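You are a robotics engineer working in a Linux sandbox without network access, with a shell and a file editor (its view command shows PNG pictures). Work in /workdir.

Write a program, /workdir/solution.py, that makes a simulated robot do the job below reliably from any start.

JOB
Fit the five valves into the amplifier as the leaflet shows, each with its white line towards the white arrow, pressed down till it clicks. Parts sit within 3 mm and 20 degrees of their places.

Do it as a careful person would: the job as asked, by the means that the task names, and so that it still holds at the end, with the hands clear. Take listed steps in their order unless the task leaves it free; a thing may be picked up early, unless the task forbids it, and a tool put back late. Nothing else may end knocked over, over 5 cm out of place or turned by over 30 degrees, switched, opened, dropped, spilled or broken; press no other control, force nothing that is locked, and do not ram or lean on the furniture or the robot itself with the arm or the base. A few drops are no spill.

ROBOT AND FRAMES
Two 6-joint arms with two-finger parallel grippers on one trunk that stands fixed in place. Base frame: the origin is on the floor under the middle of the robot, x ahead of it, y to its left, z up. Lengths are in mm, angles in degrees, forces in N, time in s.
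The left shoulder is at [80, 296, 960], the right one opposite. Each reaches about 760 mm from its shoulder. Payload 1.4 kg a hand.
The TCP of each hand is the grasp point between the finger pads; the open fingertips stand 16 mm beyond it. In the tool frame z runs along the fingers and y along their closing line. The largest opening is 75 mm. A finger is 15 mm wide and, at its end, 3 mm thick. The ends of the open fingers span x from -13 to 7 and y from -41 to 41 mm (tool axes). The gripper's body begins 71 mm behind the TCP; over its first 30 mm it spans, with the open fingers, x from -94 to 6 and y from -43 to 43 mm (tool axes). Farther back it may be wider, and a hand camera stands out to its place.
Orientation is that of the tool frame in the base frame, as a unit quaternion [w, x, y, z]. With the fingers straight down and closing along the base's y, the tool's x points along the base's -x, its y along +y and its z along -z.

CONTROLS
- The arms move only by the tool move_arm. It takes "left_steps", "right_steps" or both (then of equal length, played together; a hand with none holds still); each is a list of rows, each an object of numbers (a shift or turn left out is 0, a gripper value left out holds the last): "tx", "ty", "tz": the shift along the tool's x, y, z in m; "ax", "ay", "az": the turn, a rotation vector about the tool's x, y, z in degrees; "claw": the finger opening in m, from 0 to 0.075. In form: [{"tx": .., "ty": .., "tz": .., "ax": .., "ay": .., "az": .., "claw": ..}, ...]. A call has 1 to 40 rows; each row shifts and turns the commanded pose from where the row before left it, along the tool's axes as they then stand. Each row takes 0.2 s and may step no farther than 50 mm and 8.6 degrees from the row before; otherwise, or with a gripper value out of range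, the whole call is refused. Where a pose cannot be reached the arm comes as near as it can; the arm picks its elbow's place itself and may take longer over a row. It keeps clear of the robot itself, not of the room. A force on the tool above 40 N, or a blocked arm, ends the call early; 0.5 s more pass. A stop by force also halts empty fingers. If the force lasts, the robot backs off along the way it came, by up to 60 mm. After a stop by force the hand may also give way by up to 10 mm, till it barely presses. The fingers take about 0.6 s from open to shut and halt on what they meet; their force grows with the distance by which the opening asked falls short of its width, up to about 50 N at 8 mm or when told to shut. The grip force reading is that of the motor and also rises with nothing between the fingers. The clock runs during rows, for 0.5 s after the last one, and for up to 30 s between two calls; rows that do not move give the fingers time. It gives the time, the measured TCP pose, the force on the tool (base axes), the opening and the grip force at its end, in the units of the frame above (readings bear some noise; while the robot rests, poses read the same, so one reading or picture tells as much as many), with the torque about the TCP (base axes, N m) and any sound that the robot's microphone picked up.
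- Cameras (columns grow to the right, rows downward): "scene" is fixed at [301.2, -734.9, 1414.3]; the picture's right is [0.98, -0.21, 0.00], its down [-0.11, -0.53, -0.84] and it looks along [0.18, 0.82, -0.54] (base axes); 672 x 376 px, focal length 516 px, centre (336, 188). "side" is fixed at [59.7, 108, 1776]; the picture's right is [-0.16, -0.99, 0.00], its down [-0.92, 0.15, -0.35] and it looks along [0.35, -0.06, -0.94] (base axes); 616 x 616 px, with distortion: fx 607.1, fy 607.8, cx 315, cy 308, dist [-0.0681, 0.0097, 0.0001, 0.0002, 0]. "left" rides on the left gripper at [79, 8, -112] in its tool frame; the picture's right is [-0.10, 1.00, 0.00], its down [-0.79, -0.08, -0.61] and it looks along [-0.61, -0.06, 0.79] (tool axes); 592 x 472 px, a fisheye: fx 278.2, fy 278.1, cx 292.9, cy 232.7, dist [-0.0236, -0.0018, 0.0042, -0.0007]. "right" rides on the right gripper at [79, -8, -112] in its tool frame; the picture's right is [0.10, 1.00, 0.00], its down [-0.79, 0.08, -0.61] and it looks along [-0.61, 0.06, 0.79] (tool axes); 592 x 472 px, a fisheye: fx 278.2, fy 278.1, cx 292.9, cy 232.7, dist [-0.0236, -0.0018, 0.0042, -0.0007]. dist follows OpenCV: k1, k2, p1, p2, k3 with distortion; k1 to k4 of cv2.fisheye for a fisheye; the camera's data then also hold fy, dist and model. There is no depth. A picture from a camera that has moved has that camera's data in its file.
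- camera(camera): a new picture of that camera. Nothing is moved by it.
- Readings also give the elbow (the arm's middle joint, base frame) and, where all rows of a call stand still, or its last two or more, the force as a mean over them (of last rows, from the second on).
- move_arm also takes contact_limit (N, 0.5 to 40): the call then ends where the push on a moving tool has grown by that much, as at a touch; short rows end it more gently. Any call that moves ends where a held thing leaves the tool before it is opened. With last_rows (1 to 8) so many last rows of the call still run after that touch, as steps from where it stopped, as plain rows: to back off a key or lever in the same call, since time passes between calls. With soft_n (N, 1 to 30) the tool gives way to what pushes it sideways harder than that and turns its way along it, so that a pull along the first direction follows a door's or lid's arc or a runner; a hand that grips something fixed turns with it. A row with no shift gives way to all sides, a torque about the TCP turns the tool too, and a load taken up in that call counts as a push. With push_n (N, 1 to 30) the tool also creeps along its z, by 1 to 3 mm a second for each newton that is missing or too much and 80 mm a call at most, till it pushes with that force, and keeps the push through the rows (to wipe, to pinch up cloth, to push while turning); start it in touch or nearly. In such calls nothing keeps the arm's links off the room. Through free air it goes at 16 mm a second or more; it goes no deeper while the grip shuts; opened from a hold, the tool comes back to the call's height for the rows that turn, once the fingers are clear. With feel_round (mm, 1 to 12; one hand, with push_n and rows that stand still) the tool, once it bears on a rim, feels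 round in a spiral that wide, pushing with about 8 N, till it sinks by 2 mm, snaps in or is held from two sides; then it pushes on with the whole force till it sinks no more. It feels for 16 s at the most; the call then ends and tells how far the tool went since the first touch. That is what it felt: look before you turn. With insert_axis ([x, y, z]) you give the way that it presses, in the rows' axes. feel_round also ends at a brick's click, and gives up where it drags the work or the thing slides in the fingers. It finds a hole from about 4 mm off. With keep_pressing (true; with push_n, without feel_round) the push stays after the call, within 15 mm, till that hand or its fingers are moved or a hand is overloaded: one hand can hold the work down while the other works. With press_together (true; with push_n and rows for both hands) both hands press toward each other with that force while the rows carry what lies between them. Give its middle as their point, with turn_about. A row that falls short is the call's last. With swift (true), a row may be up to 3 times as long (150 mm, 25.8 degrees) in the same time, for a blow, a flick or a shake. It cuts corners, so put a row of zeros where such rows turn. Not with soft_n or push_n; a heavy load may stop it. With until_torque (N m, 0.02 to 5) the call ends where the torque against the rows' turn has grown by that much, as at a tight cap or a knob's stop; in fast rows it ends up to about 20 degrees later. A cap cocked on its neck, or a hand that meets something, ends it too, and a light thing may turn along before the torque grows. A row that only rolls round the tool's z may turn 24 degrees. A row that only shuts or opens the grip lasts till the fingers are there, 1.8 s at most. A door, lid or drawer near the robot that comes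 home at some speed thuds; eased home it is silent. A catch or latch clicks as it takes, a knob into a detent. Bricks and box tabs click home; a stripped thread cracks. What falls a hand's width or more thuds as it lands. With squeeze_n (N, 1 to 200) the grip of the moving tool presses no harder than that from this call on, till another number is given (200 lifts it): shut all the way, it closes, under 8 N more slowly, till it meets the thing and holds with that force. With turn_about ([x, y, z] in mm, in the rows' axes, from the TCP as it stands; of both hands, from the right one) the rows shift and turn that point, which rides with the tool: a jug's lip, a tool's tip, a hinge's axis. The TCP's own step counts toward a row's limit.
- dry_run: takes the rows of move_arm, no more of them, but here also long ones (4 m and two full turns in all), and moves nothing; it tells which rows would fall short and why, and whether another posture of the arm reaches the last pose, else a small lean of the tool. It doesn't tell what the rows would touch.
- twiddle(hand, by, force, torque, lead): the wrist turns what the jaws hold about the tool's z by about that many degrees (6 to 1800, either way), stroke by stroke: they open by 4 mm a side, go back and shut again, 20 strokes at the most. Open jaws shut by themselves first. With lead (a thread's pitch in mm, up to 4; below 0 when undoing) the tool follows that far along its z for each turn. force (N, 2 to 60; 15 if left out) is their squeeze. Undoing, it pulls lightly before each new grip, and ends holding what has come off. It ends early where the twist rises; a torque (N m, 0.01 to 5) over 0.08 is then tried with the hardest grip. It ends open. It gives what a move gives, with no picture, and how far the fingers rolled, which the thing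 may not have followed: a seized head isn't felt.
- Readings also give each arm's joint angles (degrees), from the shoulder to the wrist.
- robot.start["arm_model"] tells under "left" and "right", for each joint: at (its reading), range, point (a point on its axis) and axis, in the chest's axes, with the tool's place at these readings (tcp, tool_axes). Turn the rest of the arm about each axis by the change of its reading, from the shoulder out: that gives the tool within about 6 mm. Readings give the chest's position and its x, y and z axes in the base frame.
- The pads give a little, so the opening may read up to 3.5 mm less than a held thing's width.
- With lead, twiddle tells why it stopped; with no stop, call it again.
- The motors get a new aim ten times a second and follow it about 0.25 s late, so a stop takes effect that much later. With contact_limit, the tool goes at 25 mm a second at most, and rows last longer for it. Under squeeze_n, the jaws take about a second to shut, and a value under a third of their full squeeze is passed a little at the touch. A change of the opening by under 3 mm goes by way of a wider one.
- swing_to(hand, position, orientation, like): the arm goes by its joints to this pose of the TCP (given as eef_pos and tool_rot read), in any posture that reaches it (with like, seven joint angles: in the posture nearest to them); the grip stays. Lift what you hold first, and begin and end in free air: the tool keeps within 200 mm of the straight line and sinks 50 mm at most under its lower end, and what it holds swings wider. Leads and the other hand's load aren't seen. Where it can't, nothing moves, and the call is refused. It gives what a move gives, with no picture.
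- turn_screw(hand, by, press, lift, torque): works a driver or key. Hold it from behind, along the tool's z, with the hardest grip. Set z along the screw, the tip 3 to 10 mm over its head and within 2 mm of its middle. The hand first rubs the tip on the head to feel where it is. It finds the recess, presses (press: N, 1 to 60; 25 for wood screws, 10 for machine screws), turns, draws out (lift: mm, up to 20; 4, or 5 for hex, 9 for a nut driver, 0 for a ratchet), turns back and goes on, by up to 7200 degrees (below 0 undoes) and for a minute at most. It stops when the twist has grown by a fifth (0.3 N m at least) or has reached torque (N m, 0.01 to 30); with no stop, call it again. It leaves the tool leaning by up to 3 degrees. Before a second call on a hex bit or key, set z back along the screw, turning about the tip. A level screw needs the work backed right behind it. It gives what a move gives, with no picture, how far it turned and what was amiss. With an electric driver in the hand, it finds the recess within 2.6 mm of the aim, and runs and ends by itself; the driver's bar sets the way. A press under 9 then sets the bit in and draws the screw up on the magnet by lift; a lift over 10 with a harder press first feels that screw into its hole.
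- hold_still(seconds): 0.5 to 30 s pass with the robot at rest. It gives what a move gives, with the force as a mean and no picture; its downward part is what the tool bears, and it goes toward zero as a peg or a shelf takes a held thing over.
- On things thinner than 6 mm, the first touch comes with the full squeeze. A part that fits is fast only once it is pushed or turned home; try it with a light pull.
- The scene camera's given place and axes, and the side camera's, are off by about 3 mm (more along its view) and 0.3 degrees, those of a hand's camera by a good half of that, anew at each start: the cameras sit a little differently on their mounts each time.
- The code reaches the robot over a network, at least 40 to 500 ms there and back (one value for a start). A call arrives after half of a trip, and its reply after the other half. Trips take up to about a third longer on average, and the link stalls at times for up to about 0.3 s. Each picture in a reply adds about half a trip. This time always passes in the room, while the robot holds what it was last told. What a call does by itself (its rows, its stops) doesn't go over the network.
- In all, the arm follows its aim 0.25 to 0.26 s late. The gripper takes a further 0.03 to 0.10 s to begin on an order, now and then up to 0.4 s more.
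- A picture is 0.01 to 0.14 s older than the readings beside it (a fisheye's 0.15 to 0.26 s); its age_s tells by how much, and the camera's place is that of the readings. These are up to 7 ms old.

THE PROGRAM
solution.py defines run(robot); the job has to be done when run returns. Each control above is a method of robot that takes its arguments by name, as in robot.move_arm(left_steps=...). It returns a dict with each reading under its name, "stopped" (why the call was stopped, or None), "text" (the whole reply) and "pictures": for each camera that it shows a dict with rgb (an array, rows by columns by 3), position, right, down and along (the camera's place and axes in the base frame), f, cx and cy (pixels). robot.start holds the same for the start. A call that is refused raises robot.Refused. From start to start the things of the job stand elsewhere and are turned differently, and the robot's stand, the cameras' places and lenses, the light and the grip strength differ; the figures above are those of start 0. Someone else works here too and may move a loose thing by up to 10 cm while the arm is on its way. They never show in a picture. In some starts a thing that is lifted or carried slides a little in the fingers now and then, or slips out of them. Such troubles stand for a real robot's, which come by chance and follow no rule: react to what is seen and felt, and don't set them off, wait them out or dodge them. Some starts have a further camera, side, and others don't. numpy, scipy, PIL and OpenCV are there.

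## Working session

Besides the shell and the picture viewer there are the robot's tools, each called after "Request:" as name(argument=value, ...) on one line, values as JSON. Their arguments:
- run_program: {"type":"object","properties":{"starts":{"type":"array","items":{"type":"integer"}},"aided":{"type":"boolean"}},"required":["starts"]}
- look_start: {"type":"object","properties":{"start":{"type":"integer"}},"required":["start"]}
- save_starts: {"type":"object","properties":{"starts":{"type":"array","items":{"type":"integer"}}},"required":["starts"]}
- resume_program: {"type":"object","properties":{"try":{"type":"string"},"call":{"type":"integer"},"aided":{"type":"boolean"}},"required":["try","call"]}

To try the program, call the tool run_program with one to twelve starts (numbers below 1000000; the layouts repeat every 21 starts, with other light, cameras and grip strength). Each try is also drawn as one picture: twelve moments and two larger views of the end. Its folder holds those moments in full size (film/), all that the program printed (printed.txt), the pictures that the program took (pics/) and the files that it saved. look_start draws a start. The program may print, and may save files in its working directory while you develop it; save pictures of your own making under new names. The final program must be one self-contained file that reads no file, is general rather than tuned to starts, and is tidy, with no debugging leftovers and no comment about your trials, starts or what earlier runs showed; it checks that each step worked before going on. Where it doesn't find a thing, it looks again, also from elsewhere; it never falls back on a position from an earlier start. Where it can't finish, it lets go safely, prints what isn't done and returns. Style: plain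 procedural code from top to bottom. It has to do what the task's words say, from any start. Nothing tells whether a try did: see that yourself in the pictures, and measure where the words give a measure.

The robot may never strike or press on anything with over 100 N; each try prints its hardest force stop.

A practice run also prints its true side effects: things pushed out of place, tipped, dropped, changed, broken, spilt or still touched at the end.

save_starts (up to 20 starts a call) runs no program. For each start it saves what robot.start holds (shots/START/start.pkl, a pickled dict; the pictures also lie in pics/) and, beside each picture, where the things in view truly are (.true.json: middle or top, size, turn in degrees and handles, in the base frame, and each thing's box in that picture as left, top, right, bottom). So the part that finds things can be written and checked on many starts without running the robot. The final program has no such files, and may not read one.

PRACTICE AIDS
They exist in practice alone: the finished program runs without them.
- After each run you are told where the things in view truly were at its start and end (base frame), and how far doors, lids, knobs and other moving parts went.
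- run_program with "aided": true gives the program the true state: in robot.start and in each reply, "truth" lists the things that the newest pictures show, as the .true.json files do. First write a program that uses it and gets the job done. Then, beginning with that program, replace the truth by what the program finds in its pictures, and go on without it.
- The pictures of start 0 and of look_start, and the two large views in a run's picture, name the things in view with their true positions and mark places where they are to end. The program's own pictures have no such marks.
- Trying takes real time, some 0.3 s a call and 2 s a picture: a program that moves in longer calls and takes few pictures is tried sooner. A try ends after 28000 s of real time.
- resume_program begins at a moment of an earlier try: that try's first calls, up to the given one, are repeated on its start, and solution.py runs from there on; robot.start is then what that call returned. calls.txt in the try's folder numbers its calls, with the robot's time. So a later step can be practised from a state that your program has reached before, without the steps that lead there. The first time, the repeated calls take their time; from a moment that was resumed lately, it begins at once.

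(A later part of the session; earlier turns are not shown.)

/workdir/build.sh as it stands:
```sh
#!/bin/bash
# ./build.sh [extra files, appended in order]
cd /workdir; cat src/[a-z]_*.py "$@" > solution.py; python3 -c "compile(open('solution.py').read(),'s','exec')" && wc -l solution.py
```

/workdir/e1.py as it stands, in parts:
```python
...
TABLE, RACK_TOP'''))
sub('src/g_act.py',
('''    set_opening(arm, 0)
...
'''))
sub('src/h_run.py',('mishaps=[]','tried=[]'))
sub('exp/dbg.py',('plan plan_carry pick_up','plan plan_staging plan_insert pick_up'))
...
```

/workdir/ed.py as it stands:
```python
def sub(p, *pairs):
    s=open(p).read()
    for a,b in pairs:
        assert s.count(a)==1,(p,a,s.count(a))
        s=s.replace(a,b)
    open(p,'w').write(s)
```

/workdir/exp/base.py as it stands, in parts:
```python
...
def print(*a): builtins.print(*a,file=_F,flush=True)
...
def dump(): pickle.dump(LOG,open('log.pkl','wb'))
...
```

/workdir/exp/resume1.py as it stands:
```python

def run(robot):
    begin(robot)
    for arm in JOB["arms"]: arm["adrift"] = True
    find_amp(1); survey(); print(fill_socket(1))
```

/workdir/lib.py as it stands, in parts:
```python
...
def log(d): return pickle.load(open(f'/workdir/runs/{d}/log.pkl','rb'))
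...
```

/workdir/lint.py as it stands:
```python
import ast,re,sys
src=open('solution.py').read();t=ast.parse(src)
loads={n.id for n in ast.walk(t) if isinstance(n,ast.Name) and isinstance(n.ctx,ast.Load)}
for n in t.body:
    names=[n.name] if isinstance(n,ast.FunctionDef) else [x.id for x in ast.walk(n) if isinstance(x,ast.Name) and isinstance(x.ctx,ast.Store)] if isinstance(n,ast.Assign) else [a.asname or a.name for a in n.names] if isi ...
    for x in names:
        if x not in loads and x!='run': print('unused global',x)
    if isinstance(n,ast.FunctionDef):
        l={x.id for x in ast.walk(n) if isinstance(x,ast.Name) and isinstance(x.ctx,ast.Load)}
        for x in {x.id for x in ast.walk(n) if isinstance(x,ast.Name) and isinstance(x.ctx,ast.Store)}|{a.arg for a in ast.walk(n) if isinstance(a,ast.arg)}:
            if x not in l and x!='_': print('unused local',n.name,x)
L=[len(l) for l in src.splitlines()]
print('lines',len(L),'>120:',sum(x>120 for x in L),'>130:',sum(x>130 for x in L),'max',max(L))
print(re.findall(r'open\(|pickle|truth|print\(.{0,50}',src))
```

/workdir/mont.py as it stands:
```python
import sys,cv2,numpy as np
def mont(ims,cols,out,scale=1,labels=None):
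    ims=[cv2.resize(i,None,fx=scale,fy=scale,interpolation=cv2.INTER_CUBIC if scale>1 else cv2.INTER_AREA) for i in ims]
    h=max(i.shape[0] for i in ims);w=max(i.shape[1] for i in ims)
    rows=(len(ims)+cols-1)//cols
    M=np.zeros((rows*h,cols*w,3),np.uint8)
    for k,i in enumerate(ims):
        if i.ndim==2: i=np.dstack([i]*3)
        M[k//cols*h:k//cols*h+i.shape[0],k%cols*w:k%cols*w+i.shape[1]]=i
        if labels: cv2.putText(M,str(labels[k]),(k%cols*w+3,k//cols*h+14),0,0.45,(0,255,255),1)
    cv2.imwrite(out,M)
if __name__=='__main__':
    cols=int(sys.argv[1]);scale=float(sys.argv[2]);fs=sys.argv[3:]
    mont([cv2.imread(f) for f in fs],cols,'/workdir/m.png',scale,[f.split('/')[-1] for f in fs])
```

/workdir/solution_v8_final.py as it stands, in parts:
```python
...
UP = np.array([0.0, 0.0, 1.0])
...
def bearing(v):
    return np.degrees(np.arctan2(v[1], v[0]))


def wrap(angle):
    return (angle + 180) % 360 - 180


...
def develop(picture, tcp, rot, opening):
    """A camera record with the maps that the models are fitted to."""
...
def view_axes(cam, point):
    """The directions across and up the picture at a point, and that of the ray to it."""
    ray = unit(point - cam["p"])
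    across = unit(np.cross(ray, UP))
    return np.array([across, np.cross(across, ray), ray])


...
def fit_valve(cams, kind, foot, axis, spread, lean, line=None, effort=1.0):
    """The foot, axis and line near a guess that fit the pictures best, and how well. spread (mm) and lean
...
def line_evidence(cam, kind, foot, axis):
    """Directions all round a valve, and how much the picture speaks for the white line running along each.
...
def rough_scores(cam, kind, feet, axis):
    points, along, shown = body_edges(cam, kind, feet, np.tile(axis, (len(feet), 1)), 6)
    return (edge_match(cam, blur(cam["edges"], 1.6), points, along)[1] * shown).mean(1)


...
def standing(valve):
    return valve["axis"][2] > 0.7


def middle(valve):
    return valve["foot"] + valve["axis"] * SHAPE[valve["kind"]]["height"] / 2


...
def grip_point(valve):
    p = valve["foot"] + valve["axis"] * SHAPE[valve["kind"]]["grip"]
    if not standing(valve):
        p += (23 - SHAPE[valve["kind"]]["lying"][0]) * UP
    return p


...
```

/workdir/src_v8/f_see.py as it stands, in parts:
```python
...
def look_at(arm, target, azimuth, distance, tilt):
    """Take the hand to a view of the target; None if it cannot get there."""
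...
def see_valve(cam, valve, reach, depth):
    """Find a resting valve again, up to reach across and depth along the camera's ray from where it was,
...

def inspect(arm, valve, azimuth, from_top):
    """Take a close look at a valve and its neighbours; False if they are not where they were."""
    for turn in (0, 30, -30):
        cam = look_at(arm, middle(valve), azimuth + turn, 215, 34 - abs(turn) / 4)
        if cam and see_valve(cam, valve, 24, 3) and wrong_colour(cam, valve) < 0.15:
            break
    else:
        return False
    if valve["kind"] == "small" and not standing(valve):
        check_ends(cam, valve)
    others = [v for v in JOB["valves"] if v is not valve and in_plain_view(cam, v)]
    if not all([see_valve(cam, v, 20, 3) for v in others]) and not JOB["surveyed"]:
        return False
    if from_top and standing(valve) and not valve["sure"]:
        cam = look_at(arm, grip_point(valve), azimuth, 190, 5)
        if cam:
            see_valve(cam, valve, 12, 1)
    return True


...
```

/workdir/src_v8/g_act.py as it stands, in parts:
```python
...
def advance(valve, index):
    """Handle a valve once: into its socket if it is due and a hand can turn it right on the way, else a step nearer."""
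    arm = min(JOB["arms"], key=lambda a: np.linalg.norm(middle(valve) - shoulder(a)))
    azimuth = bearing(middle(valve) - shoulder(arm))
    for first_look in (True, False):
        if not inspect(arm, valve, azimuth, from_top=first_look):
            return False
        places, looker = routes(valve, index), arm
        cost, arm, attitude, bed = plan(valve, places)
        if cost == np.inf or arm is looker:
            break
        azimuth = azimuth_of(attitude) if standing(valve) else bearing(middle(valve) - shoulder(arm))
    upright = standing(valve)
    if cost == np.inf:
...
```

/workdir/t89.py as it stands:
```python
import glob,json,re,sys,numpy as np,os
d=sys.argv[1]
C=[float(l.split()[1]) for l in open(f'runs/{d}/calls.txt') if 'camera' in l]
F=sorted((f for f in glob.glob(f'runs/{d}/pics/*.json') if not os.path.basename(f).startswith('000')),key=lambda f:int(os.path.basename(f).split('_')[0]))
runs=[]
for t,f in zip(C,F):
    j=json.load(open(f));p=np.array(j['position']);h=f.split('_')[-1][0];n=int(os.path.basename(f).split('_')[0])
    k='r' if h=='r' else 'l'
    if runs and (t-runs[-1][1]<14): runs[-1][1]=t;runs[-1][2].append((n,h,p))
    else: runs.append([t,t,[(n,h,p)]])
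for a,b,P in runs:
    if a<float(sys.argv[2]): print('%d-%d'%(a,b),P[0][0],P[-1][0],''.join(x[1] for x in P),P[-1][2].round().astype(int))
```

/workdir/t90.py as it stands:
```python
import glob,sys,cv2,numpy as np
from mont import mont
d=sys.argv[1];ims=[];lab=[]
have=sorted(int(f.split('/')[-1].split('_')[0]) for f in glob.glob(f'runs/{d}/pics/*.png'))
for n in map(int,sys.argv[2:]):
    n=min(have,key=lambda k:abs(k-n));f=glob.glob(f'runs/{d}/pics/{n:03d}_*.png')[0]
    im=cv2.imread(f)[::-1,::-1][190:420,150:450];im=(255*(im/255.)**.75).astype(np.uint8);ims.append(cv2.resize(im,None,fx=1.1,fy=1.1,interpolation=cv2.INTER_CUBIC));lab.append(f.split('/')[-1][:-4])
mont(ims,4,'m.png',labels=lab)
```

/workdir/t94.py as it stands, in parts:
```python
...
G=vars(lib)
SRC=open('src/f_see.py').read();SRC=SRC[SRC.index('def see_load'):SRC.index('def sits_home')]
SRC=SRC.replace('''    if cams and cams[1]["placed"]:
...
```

```bash
cd /workdir && cat > t98.py <<'E'
from lib import *
import json,os
from multiprocessing import Pool
def axes(j):
    u,_,v=np.linalg.svd(np.array([j['right'],j['down'],j['along']],float).T);return u@v
REL={}
for r in log('033_start259'):
    p,R=r['read'];REL[r['hand']]=((np.array(r['pic']['position'])-p)@R,R.T@axes(r['pic']))
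def load(d,n,opening):
    f=glob.glob(f'runs/{d}/pics/{n:03d}_*.json')[0];h=f.split('_')[-1][:-5];j=json.load(open(f));j['rgb']=cv2.imread(f[:-4]+'png')[...,::-1].copy()
    R=axes(j)@REL[h][1].T;p=np.array(j['position'])-R@REL[h][0]
    c=develop(j,p,R,opening);c.update(rgb=j['rgb'],rot=R,hand=h);return c
def one(a):
    n,mode=a;c=load('036_start270',n,41 if mode=='h' else 75);k='rectifier'
    g=c['tcp'] if mode!='i' else c['p']+215*c['rot']@(-0.26,0,0.966)+20*UP
    V=view_axes(c,g);S=np.array([a*V[0]+b*V[1] for a in range(-24,25,2) for b in range(-30,21,2)]);F=g-74*UP+S
    f=F[rough_scores(c,k,F,UP).argmax()]
    f,ax,_,s=fit_valve([c],k,f,UP,V*[[2.5],[2.5],[6]],np.eye(3)*3)
    f,ax,_,s=fit_valve([c],k,f,ax,V*[[1.5],[1.5],[4]],np.eye(3)*2)
    return n,mode,c,f,ax,s
if __name__=='__main__':
    have=sorted(int(os.path.basename(f).split('_')[0]) for f in glob.glob('runs/036_start270/pics/*_right.json'))
    J=[]
    for a,b in ((452,475),(492,518),(536,563),(579,609),(626,656),(672,698),(713,746),(764,796)):
        N=[n for n in have if a<=n<=b];J+=[(N[0],'i'),(N[-5] if a<760 else N[-3],'o'),(N[-3] if a<760 else N[-1],'h'),(N[-1],'h')]
    O=Pool(2).map(one,J);pickle.dump(O,open('t98.pkl','wb'))
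    for n,mode,c,f,ax,s in O:
        L,e=line_evidence(c,'rectifier',f,ax);t=bearing(c['p']-f)
        pk=[i for i in np.argsort(-e) if e[i]>=max(e[i-1],e[(i+1)%180]) and e[i]>.15][:3]
        print(n,mode,'s%.2f'%s,[('%.0f'%bearing(L[i]),'rel %.0f'%wrap(bearing(L[i])-t),'%.2f'%e[i]) for i in pk])
E
OMP_NUM_THREADS=1 python3 t98.py
```

```text
452 i s0.58 []
462 o s0.55 []
469 h s0.65 []
475 h s0.64 [('-90', 'rel -1', '0.17')]
492 i s0.53 []
505 o s0.45 [('-104', 'rel 11', '0.20')]
512 h s0.47 [('-104', 'rel 11', '0.22')]
518 h s0.47 [('-104', 'rel 14', '0.24')]
536 i s0.52 []
550 o s0.58 [('-94', 'rel 3', '0.20')]
557 h s0.62 [('-94', 'rel 3', '0.20')]
563 h s0.62 [('-94', 'rel 3', '0.20')]
579 i s0.50 [('-130', 'rel 34', '0.19')]
596 o s0.48 [('-90', 'rel -2', '0.34')]
603 h s0.65 []
609 h s0.63 [('-80', 'rel -10', '0.17')]
626 i s0.57 [('156', 'rel -52', '0.30'), ('-124', 'rel 27', '0.16')]
642 o s0.52 [('-98', 'rel 6', '0.25')]
650 h s0.48 [('-98', 'rel 6', '0.23')]
656 h s0.49 [('-114', 'rel 22', '0.20')]
672 i s0.46 []
685 o s0.52 [('-104', 'rel 11', '0.22')]
692 h s0.55 [('-104', 'rel 11', '0.24')]
698 h s0.62 [('-90', 'rel -1', '0.20')]
713 i s0.58 [('156', 'rel -50', '0.35'), ('-124', 'rel 30', '0.17')]
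733 o s0.50 [('-88', 'rel -2', '0.19')]
740 h s0.56 [('-88', 'rel -2', '0.19')]
746 h s0.53 [('-114', 'rel 21', '0.25')]
764 i s0.41 [('-130', 'rel 32', '0.18')]
789 o s0.48 [('104', 'rel -7', '0.68')]
796 h s0.57 [('104', 'rel -7', '0.65')]
796 h s0.57 [('104', 'rel -7', '0.65')]
```

```bash
cd /workdir && for s in 264 265 266 267 268 269 271 272 274 275; do echo -n "$s: "; python3 t89.py 036_start$s 3000 | awk '{n=length($4); h=($4 ~ /lrlr/)?"I":""; printf "%s%s%d ", substr($4,1,1), h, n}'; echo; done; python3 - <<'E'
import glob,json,os,numpy as np
for d in sorted(glob.glob('/workdir/runs/036_*')):
    C=[float(l.split()[1]) for l in open(d+'/calls.txt') if 'camera' in l]
    F=sorted((f for f in glob.glob(d+'/pics/*.json') if not os.path.basename(f).startswith('000')),key=lambda f:int(os.path.basename(f).split('_')[0]))
    print(d[-3:],'survey-height pictures at',[int(t) for t,f in zip(C,F) if json.load(open(f))['position'][2]>1035 and t>110], 'swings',open(d+'/calls.txt').read().count('swing'))
E
grep -n " 83[0-9]\.\| 84[0-9]\.\| 85[0-9]\." runs/036_start270/calls.txt; python3 t90.py 036_start273 362 372 380 387 405 420 430 438 455 463 475 487 506 518 524 545
```

```text
264: r3 l8 l2 rI17 r7 lI9 r10 r7 lI20 r6 lI12 r8 r7 lI10 
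265: r3 l8 l1 rI16 r2 r8 lI7 r10 r7 lI19 r5 lI19 r9 r7 lI12 
266: r3 l8 l2 rI25 rI23 rI25 r7 lI18 r6 lI10 
267: r3 l8 l5 rI10 l6 rI7 l3 r7 lI21 r6 lI12 r9 lI12 
268: r3 l7 r1 l7 rI12 l8 rI7 l3 r6 lI14 r5 lI12 l8 r6 lI10 
269: r3 l8 l1 rI15 r9 rI13 r10 r6 lI21 r7 lI21 r6 lI12 
271: r3 l7 r1 l2 rI26 rI7 l1 l2 r8 l1 r6 lI16 r7 r7 lI24 r7 lI18 
272: r3 l8 l2 rI17 rI16 l11 rI30 r7 lI19 r7 lI12 
274: r3 l7 r1 lI17 l1 l7 rI11 l1 l2 r8 r6 lI21 r7 lI21 r6 lI11 r1 
275: r3 l8 l6 rI11 l1 l6 rI13 l7 rI12 l8 r7 lI18 l9 r9 r7 lI10 
264 survey-height pictures at [] swings 0
265 survey-height pictures at [] swings 0
266 survey-height pictures at [] swings 0
267 survey-height pictures at [] swings 0
268 survey-height pictures at [] swings 2
269 survey-height pictures at [] swings 0
270 survey-height pictures at [] swings 6
271 survey-height pictures at [] swings 0
272 survey-height pictures at [] swings 0
273 survey-height pictures at [] swings 0
274 survey-height pictures at [] swings 0
275 survey-height pictures at [] swings 4
390:390 833.6 s move_arm
391:391 834.7 s swing_to
392:392 839.9 s move_arm
393:393 841.0 s move_arm
394:394 842.0 s swing_to
395:395 845.0 s move_arm
396:396 845.4 s camera
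397:397 847.4 s move_arm
398:398 851.4 s move_arm
399:399 851.8 s camera
400:400 857.5 s move_arm
```

View /workdir/m.png

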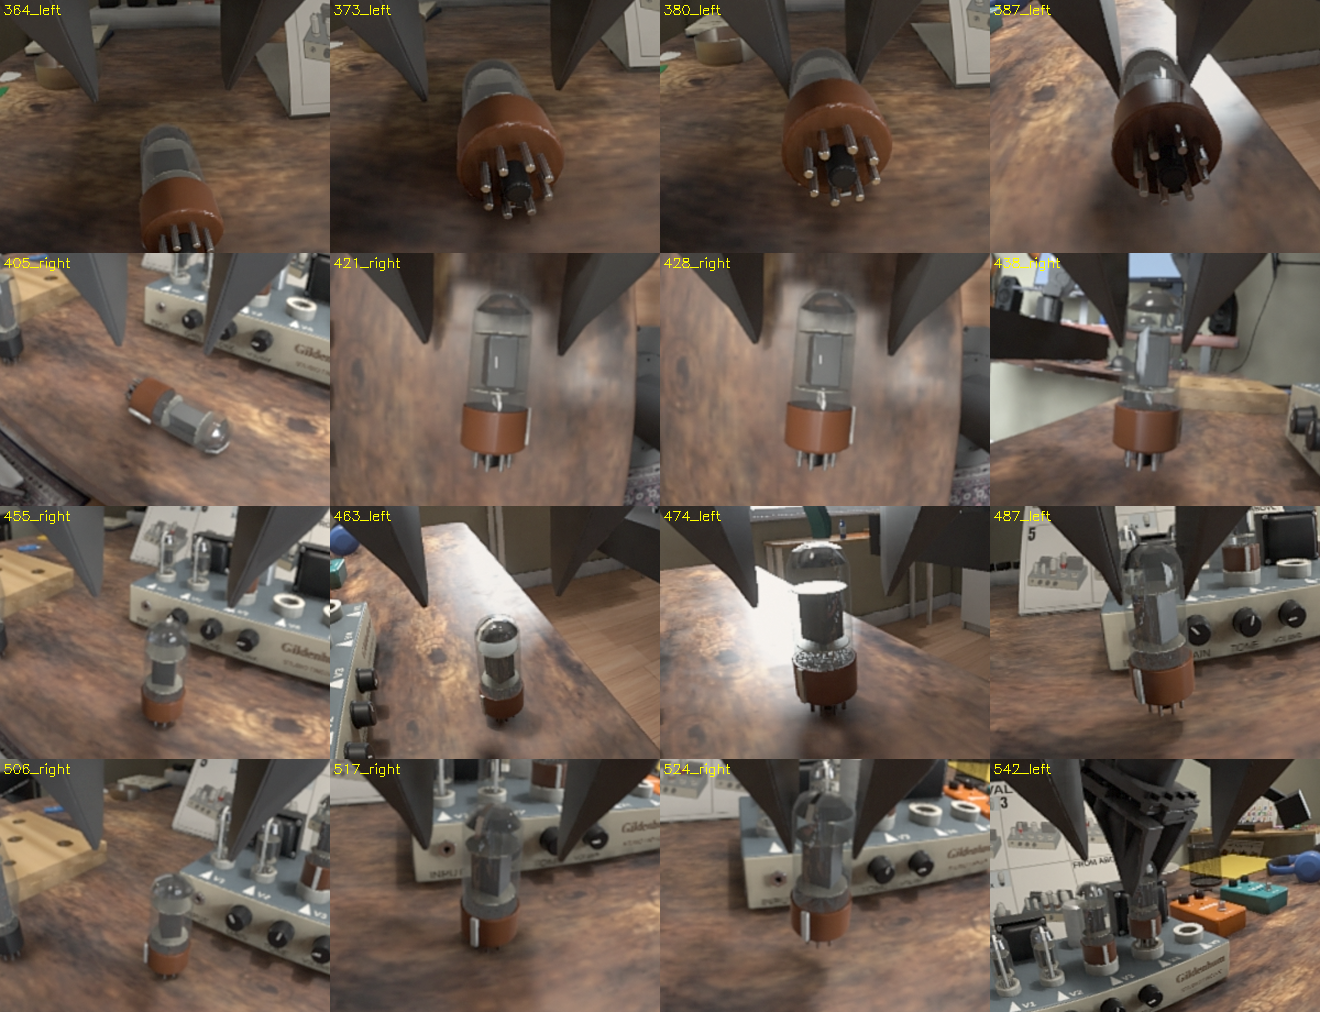

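```bash
cd /workdir && python3 - <<'E'
from ed import sub
sub('src/f_see.py',('''def inspect(arm, valve, azimuth, from_top):
    """Take a close look at a valve and its neighbours; False if they are not where they were."""''',
'''def inspect(arm, valve, azimuth, seek_line):
    """Take a close look at a valve and its neighbours; False if they are not where they were. A line that does
    not show is sought from above and, on a big valve's base, from either side."""'''),
('''    if from_top and standing(valve) and not valve["sure"]:
        cam = look_at(arm, grip_point(valve), azimuth, 190, 5)
        if cam:
            see_valve(cam, valve, 12, 1)
    return True
''','''    views = [(grip_point(valve), azimuth, 190, 5)]
    if valve["kind"] != "small":
        views += [(middle(valve), azimuth + turn, 200, 34) for turn in (-55, 55)]
    for view in views:
        cam = look_at(arm, *view) if seek_line and standing(valve) and not valve["sure"] else None
        if cam:
            see_valve(cam, valve, 12, 1)
    return True
'''))
sub('src/h_run.py' if 'from_top' in open('src/h_run.py').read() else 'src/g_act.py',('from_top=first_look','seek_line=first_look'))
E
grep -n "from_top\|seek_line" src/*.py; sed 's/find_amp(1)/find_amp(4)/; s/fill_socket(1)/fill_socket(4)/' exp/resume1.py > exp/resume4.py; ./build.sh exp/resume4.py exp/dbg.py; awk '$2>925 && $2<946' runs/036_start270/calls.txt
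```

```text
src/f_see.py:155:def inspect(arm, valve, azimuth, seek_line):
src/f_see.py:173:        cam = look_at(arm, *view) if seek_line and standing(valve) and not valve["sure"] else None
src/g_act.py:184:        if not inspect(arm, valve, azimuth, seek_line=first_look):
1628 solution.py
432 925.7 s move_arm
433 927.1 s move_arm
434 928.5 s move_arm
435 929.9 s move_arm
436 931.4 s move_arm
437 933.1 s move_arm
438 935.4 s move_arm
439 939.2 s move_arm
440 940.7 s move_arm
441 945.5 s move_arm
442 945.9 s camera
```

Request:
resume_program(try="036_start270", call=441, aided=true)

```text
start 270: the program ran to its end; ended at 1164 s after 103 calls; force stops 0; side effects: none; picture: runs/037_start270/film.png
truly, at the start (base frame, mm): small preamp valve middle [474.0, 148.0, 809.0], turned -76.0 degrees; small preamp valve middle [494.0, 256.0, 809.0], turned -131.0 degrees; brown based power valve middle [488.0, 318.0, 804.0], turned 48.0 degrees; brown based power valve middle [593.0, 64.0, 803.0], turned 34.0 degrees; tall rectifier valve middle [481.0, 39.0, 814.0], turned 129.0 degrees; mouse button middle [235.0, 616.0, 794.0], slid to -0.0 (shut 0.0, open 1.0); computer mouse middle [247.0, 593.0, 783.0], turned 8.0 degrees; scroll wheel middle [247.0, 629.0, 786.0], turned to 0.0 degrees (shut 0.0, open 360.0); forward arrow key middle [115.0, 564.0, 769.0], slid to -0.0 (shut 0.0, open 2.0); second shift key middle [107.0, 582.0, 770.0], slid to -0.0 (shut 0.0, open 2.0); down arrow key middle [97.0, 563.0, 769.0], slid to -0.0 (shut 0.0, open 2.0); enter key middle [101.0, 600.0, 772.0], slid to -0.0 (shut 0.0, open 2.0); back arrow key middle [79.0, 561.0, 769.0], slid to -0.0 (shut 0.0, open 2.0); hash key middle [106.0, 618.0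, 773.0], slid to -0.0 (shut 0.0, open 2.0); up arrow key middle [82.0, 580.0, 770.0], slid to -0.0 (shut 0.0, open 2.0); menu key middle [60.0, 560.0, 769.0], slid to -0.0 (shut 0.0, open 2.0)
truly, at the end (base frame, mm): small preamp valve middle [627.0, -50.0, 841.0], turned -94.0 degrees; small preamp valve middle [627.0, -92.0, 842.0], turned -90.0 degrees; brown based power valve middle [626.0, -194.0, 857.0], turned -90.0 degrees; brown based power valve middle [627.0, -142.0, 857.0], turned -91.0 degrees; tall rectifier valve middle [627.0, -247.0, 867.0], turned -90.0 degrees; valve amplifier middle [650.0, -150.0, 815.0], turned -90.0 degrees; drive pedal footswitch middle [694.0, -365.0, 806.0], slid to -0.0 (shut 0.0, open 2.0); drive gain knob middle [766.0, -348.0, 803.0], turned to 135.0 degrees (shut 0.0, open 270.0); drive pedal middle [730.0, -365.0, 778.0], turned -90.0 degrees; drive tone knob middle [766.0, -382.0, 803.0], turned to 135.0 degrees (shut 0.0, open 270.0); patch lead plug middle [799.0, -381.0, 778.0], turned -90.0 degrees; echo pedal footswitch middle [694.0, -485.0, 806.0], slid to -0.0 (shut 0.0, open 2.0); echo time knob middle [766.0, -468.0, 803.0], turned to 135.0 degrees (shut 0.0, open 270.0); amplifier leaflet middle [875.0, -90.0, 893.0], turned -90.0 degrees; echo pedal middle [730.0, -485.0, 778.0], turned -90.0 degrees; echo mix knob middle [766.0, -502.0, 803.0], turned to 135.0 degrees (shut 0.0, open 270.0)
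truly, parts that move: mouse button slides from 0 (shut) to 1 (open) mm: -0 at the start, -0 to -0 on the way, -0 at the end; scroll wheel turns from 0 (shut) to 360 (open) degrees: 0 at the start, 0 to 0 on the way, 0 at the end; forward arrow key slides from 0 (shut) to 2 (open) mm: -0 at the start, -0 to -0 on the way, -0 at the end; second shift key slides from 0 (shut) to 2 (open) mm: -0 at the start, -0 to -0 on the way, -0 at the end; down arrow key slides from 0 (shut) to 2 (open) mm: -0 at the start, -0 to -0 on the way, -0 at the end; enter key slides from 0 (shut) to 2 (open) mm: -0 at the start, -0 to -0 on the way, -0 at the end; back arrow key slides from 0 (shut) to 2 (open) mm: -0 at the start, -0 to -0 on the way, -0 at the end; hash key slides from 0 (shut) to 2 (open) mm: -0 at the start, -0 to -0 on the way, -0 at the end
True
```

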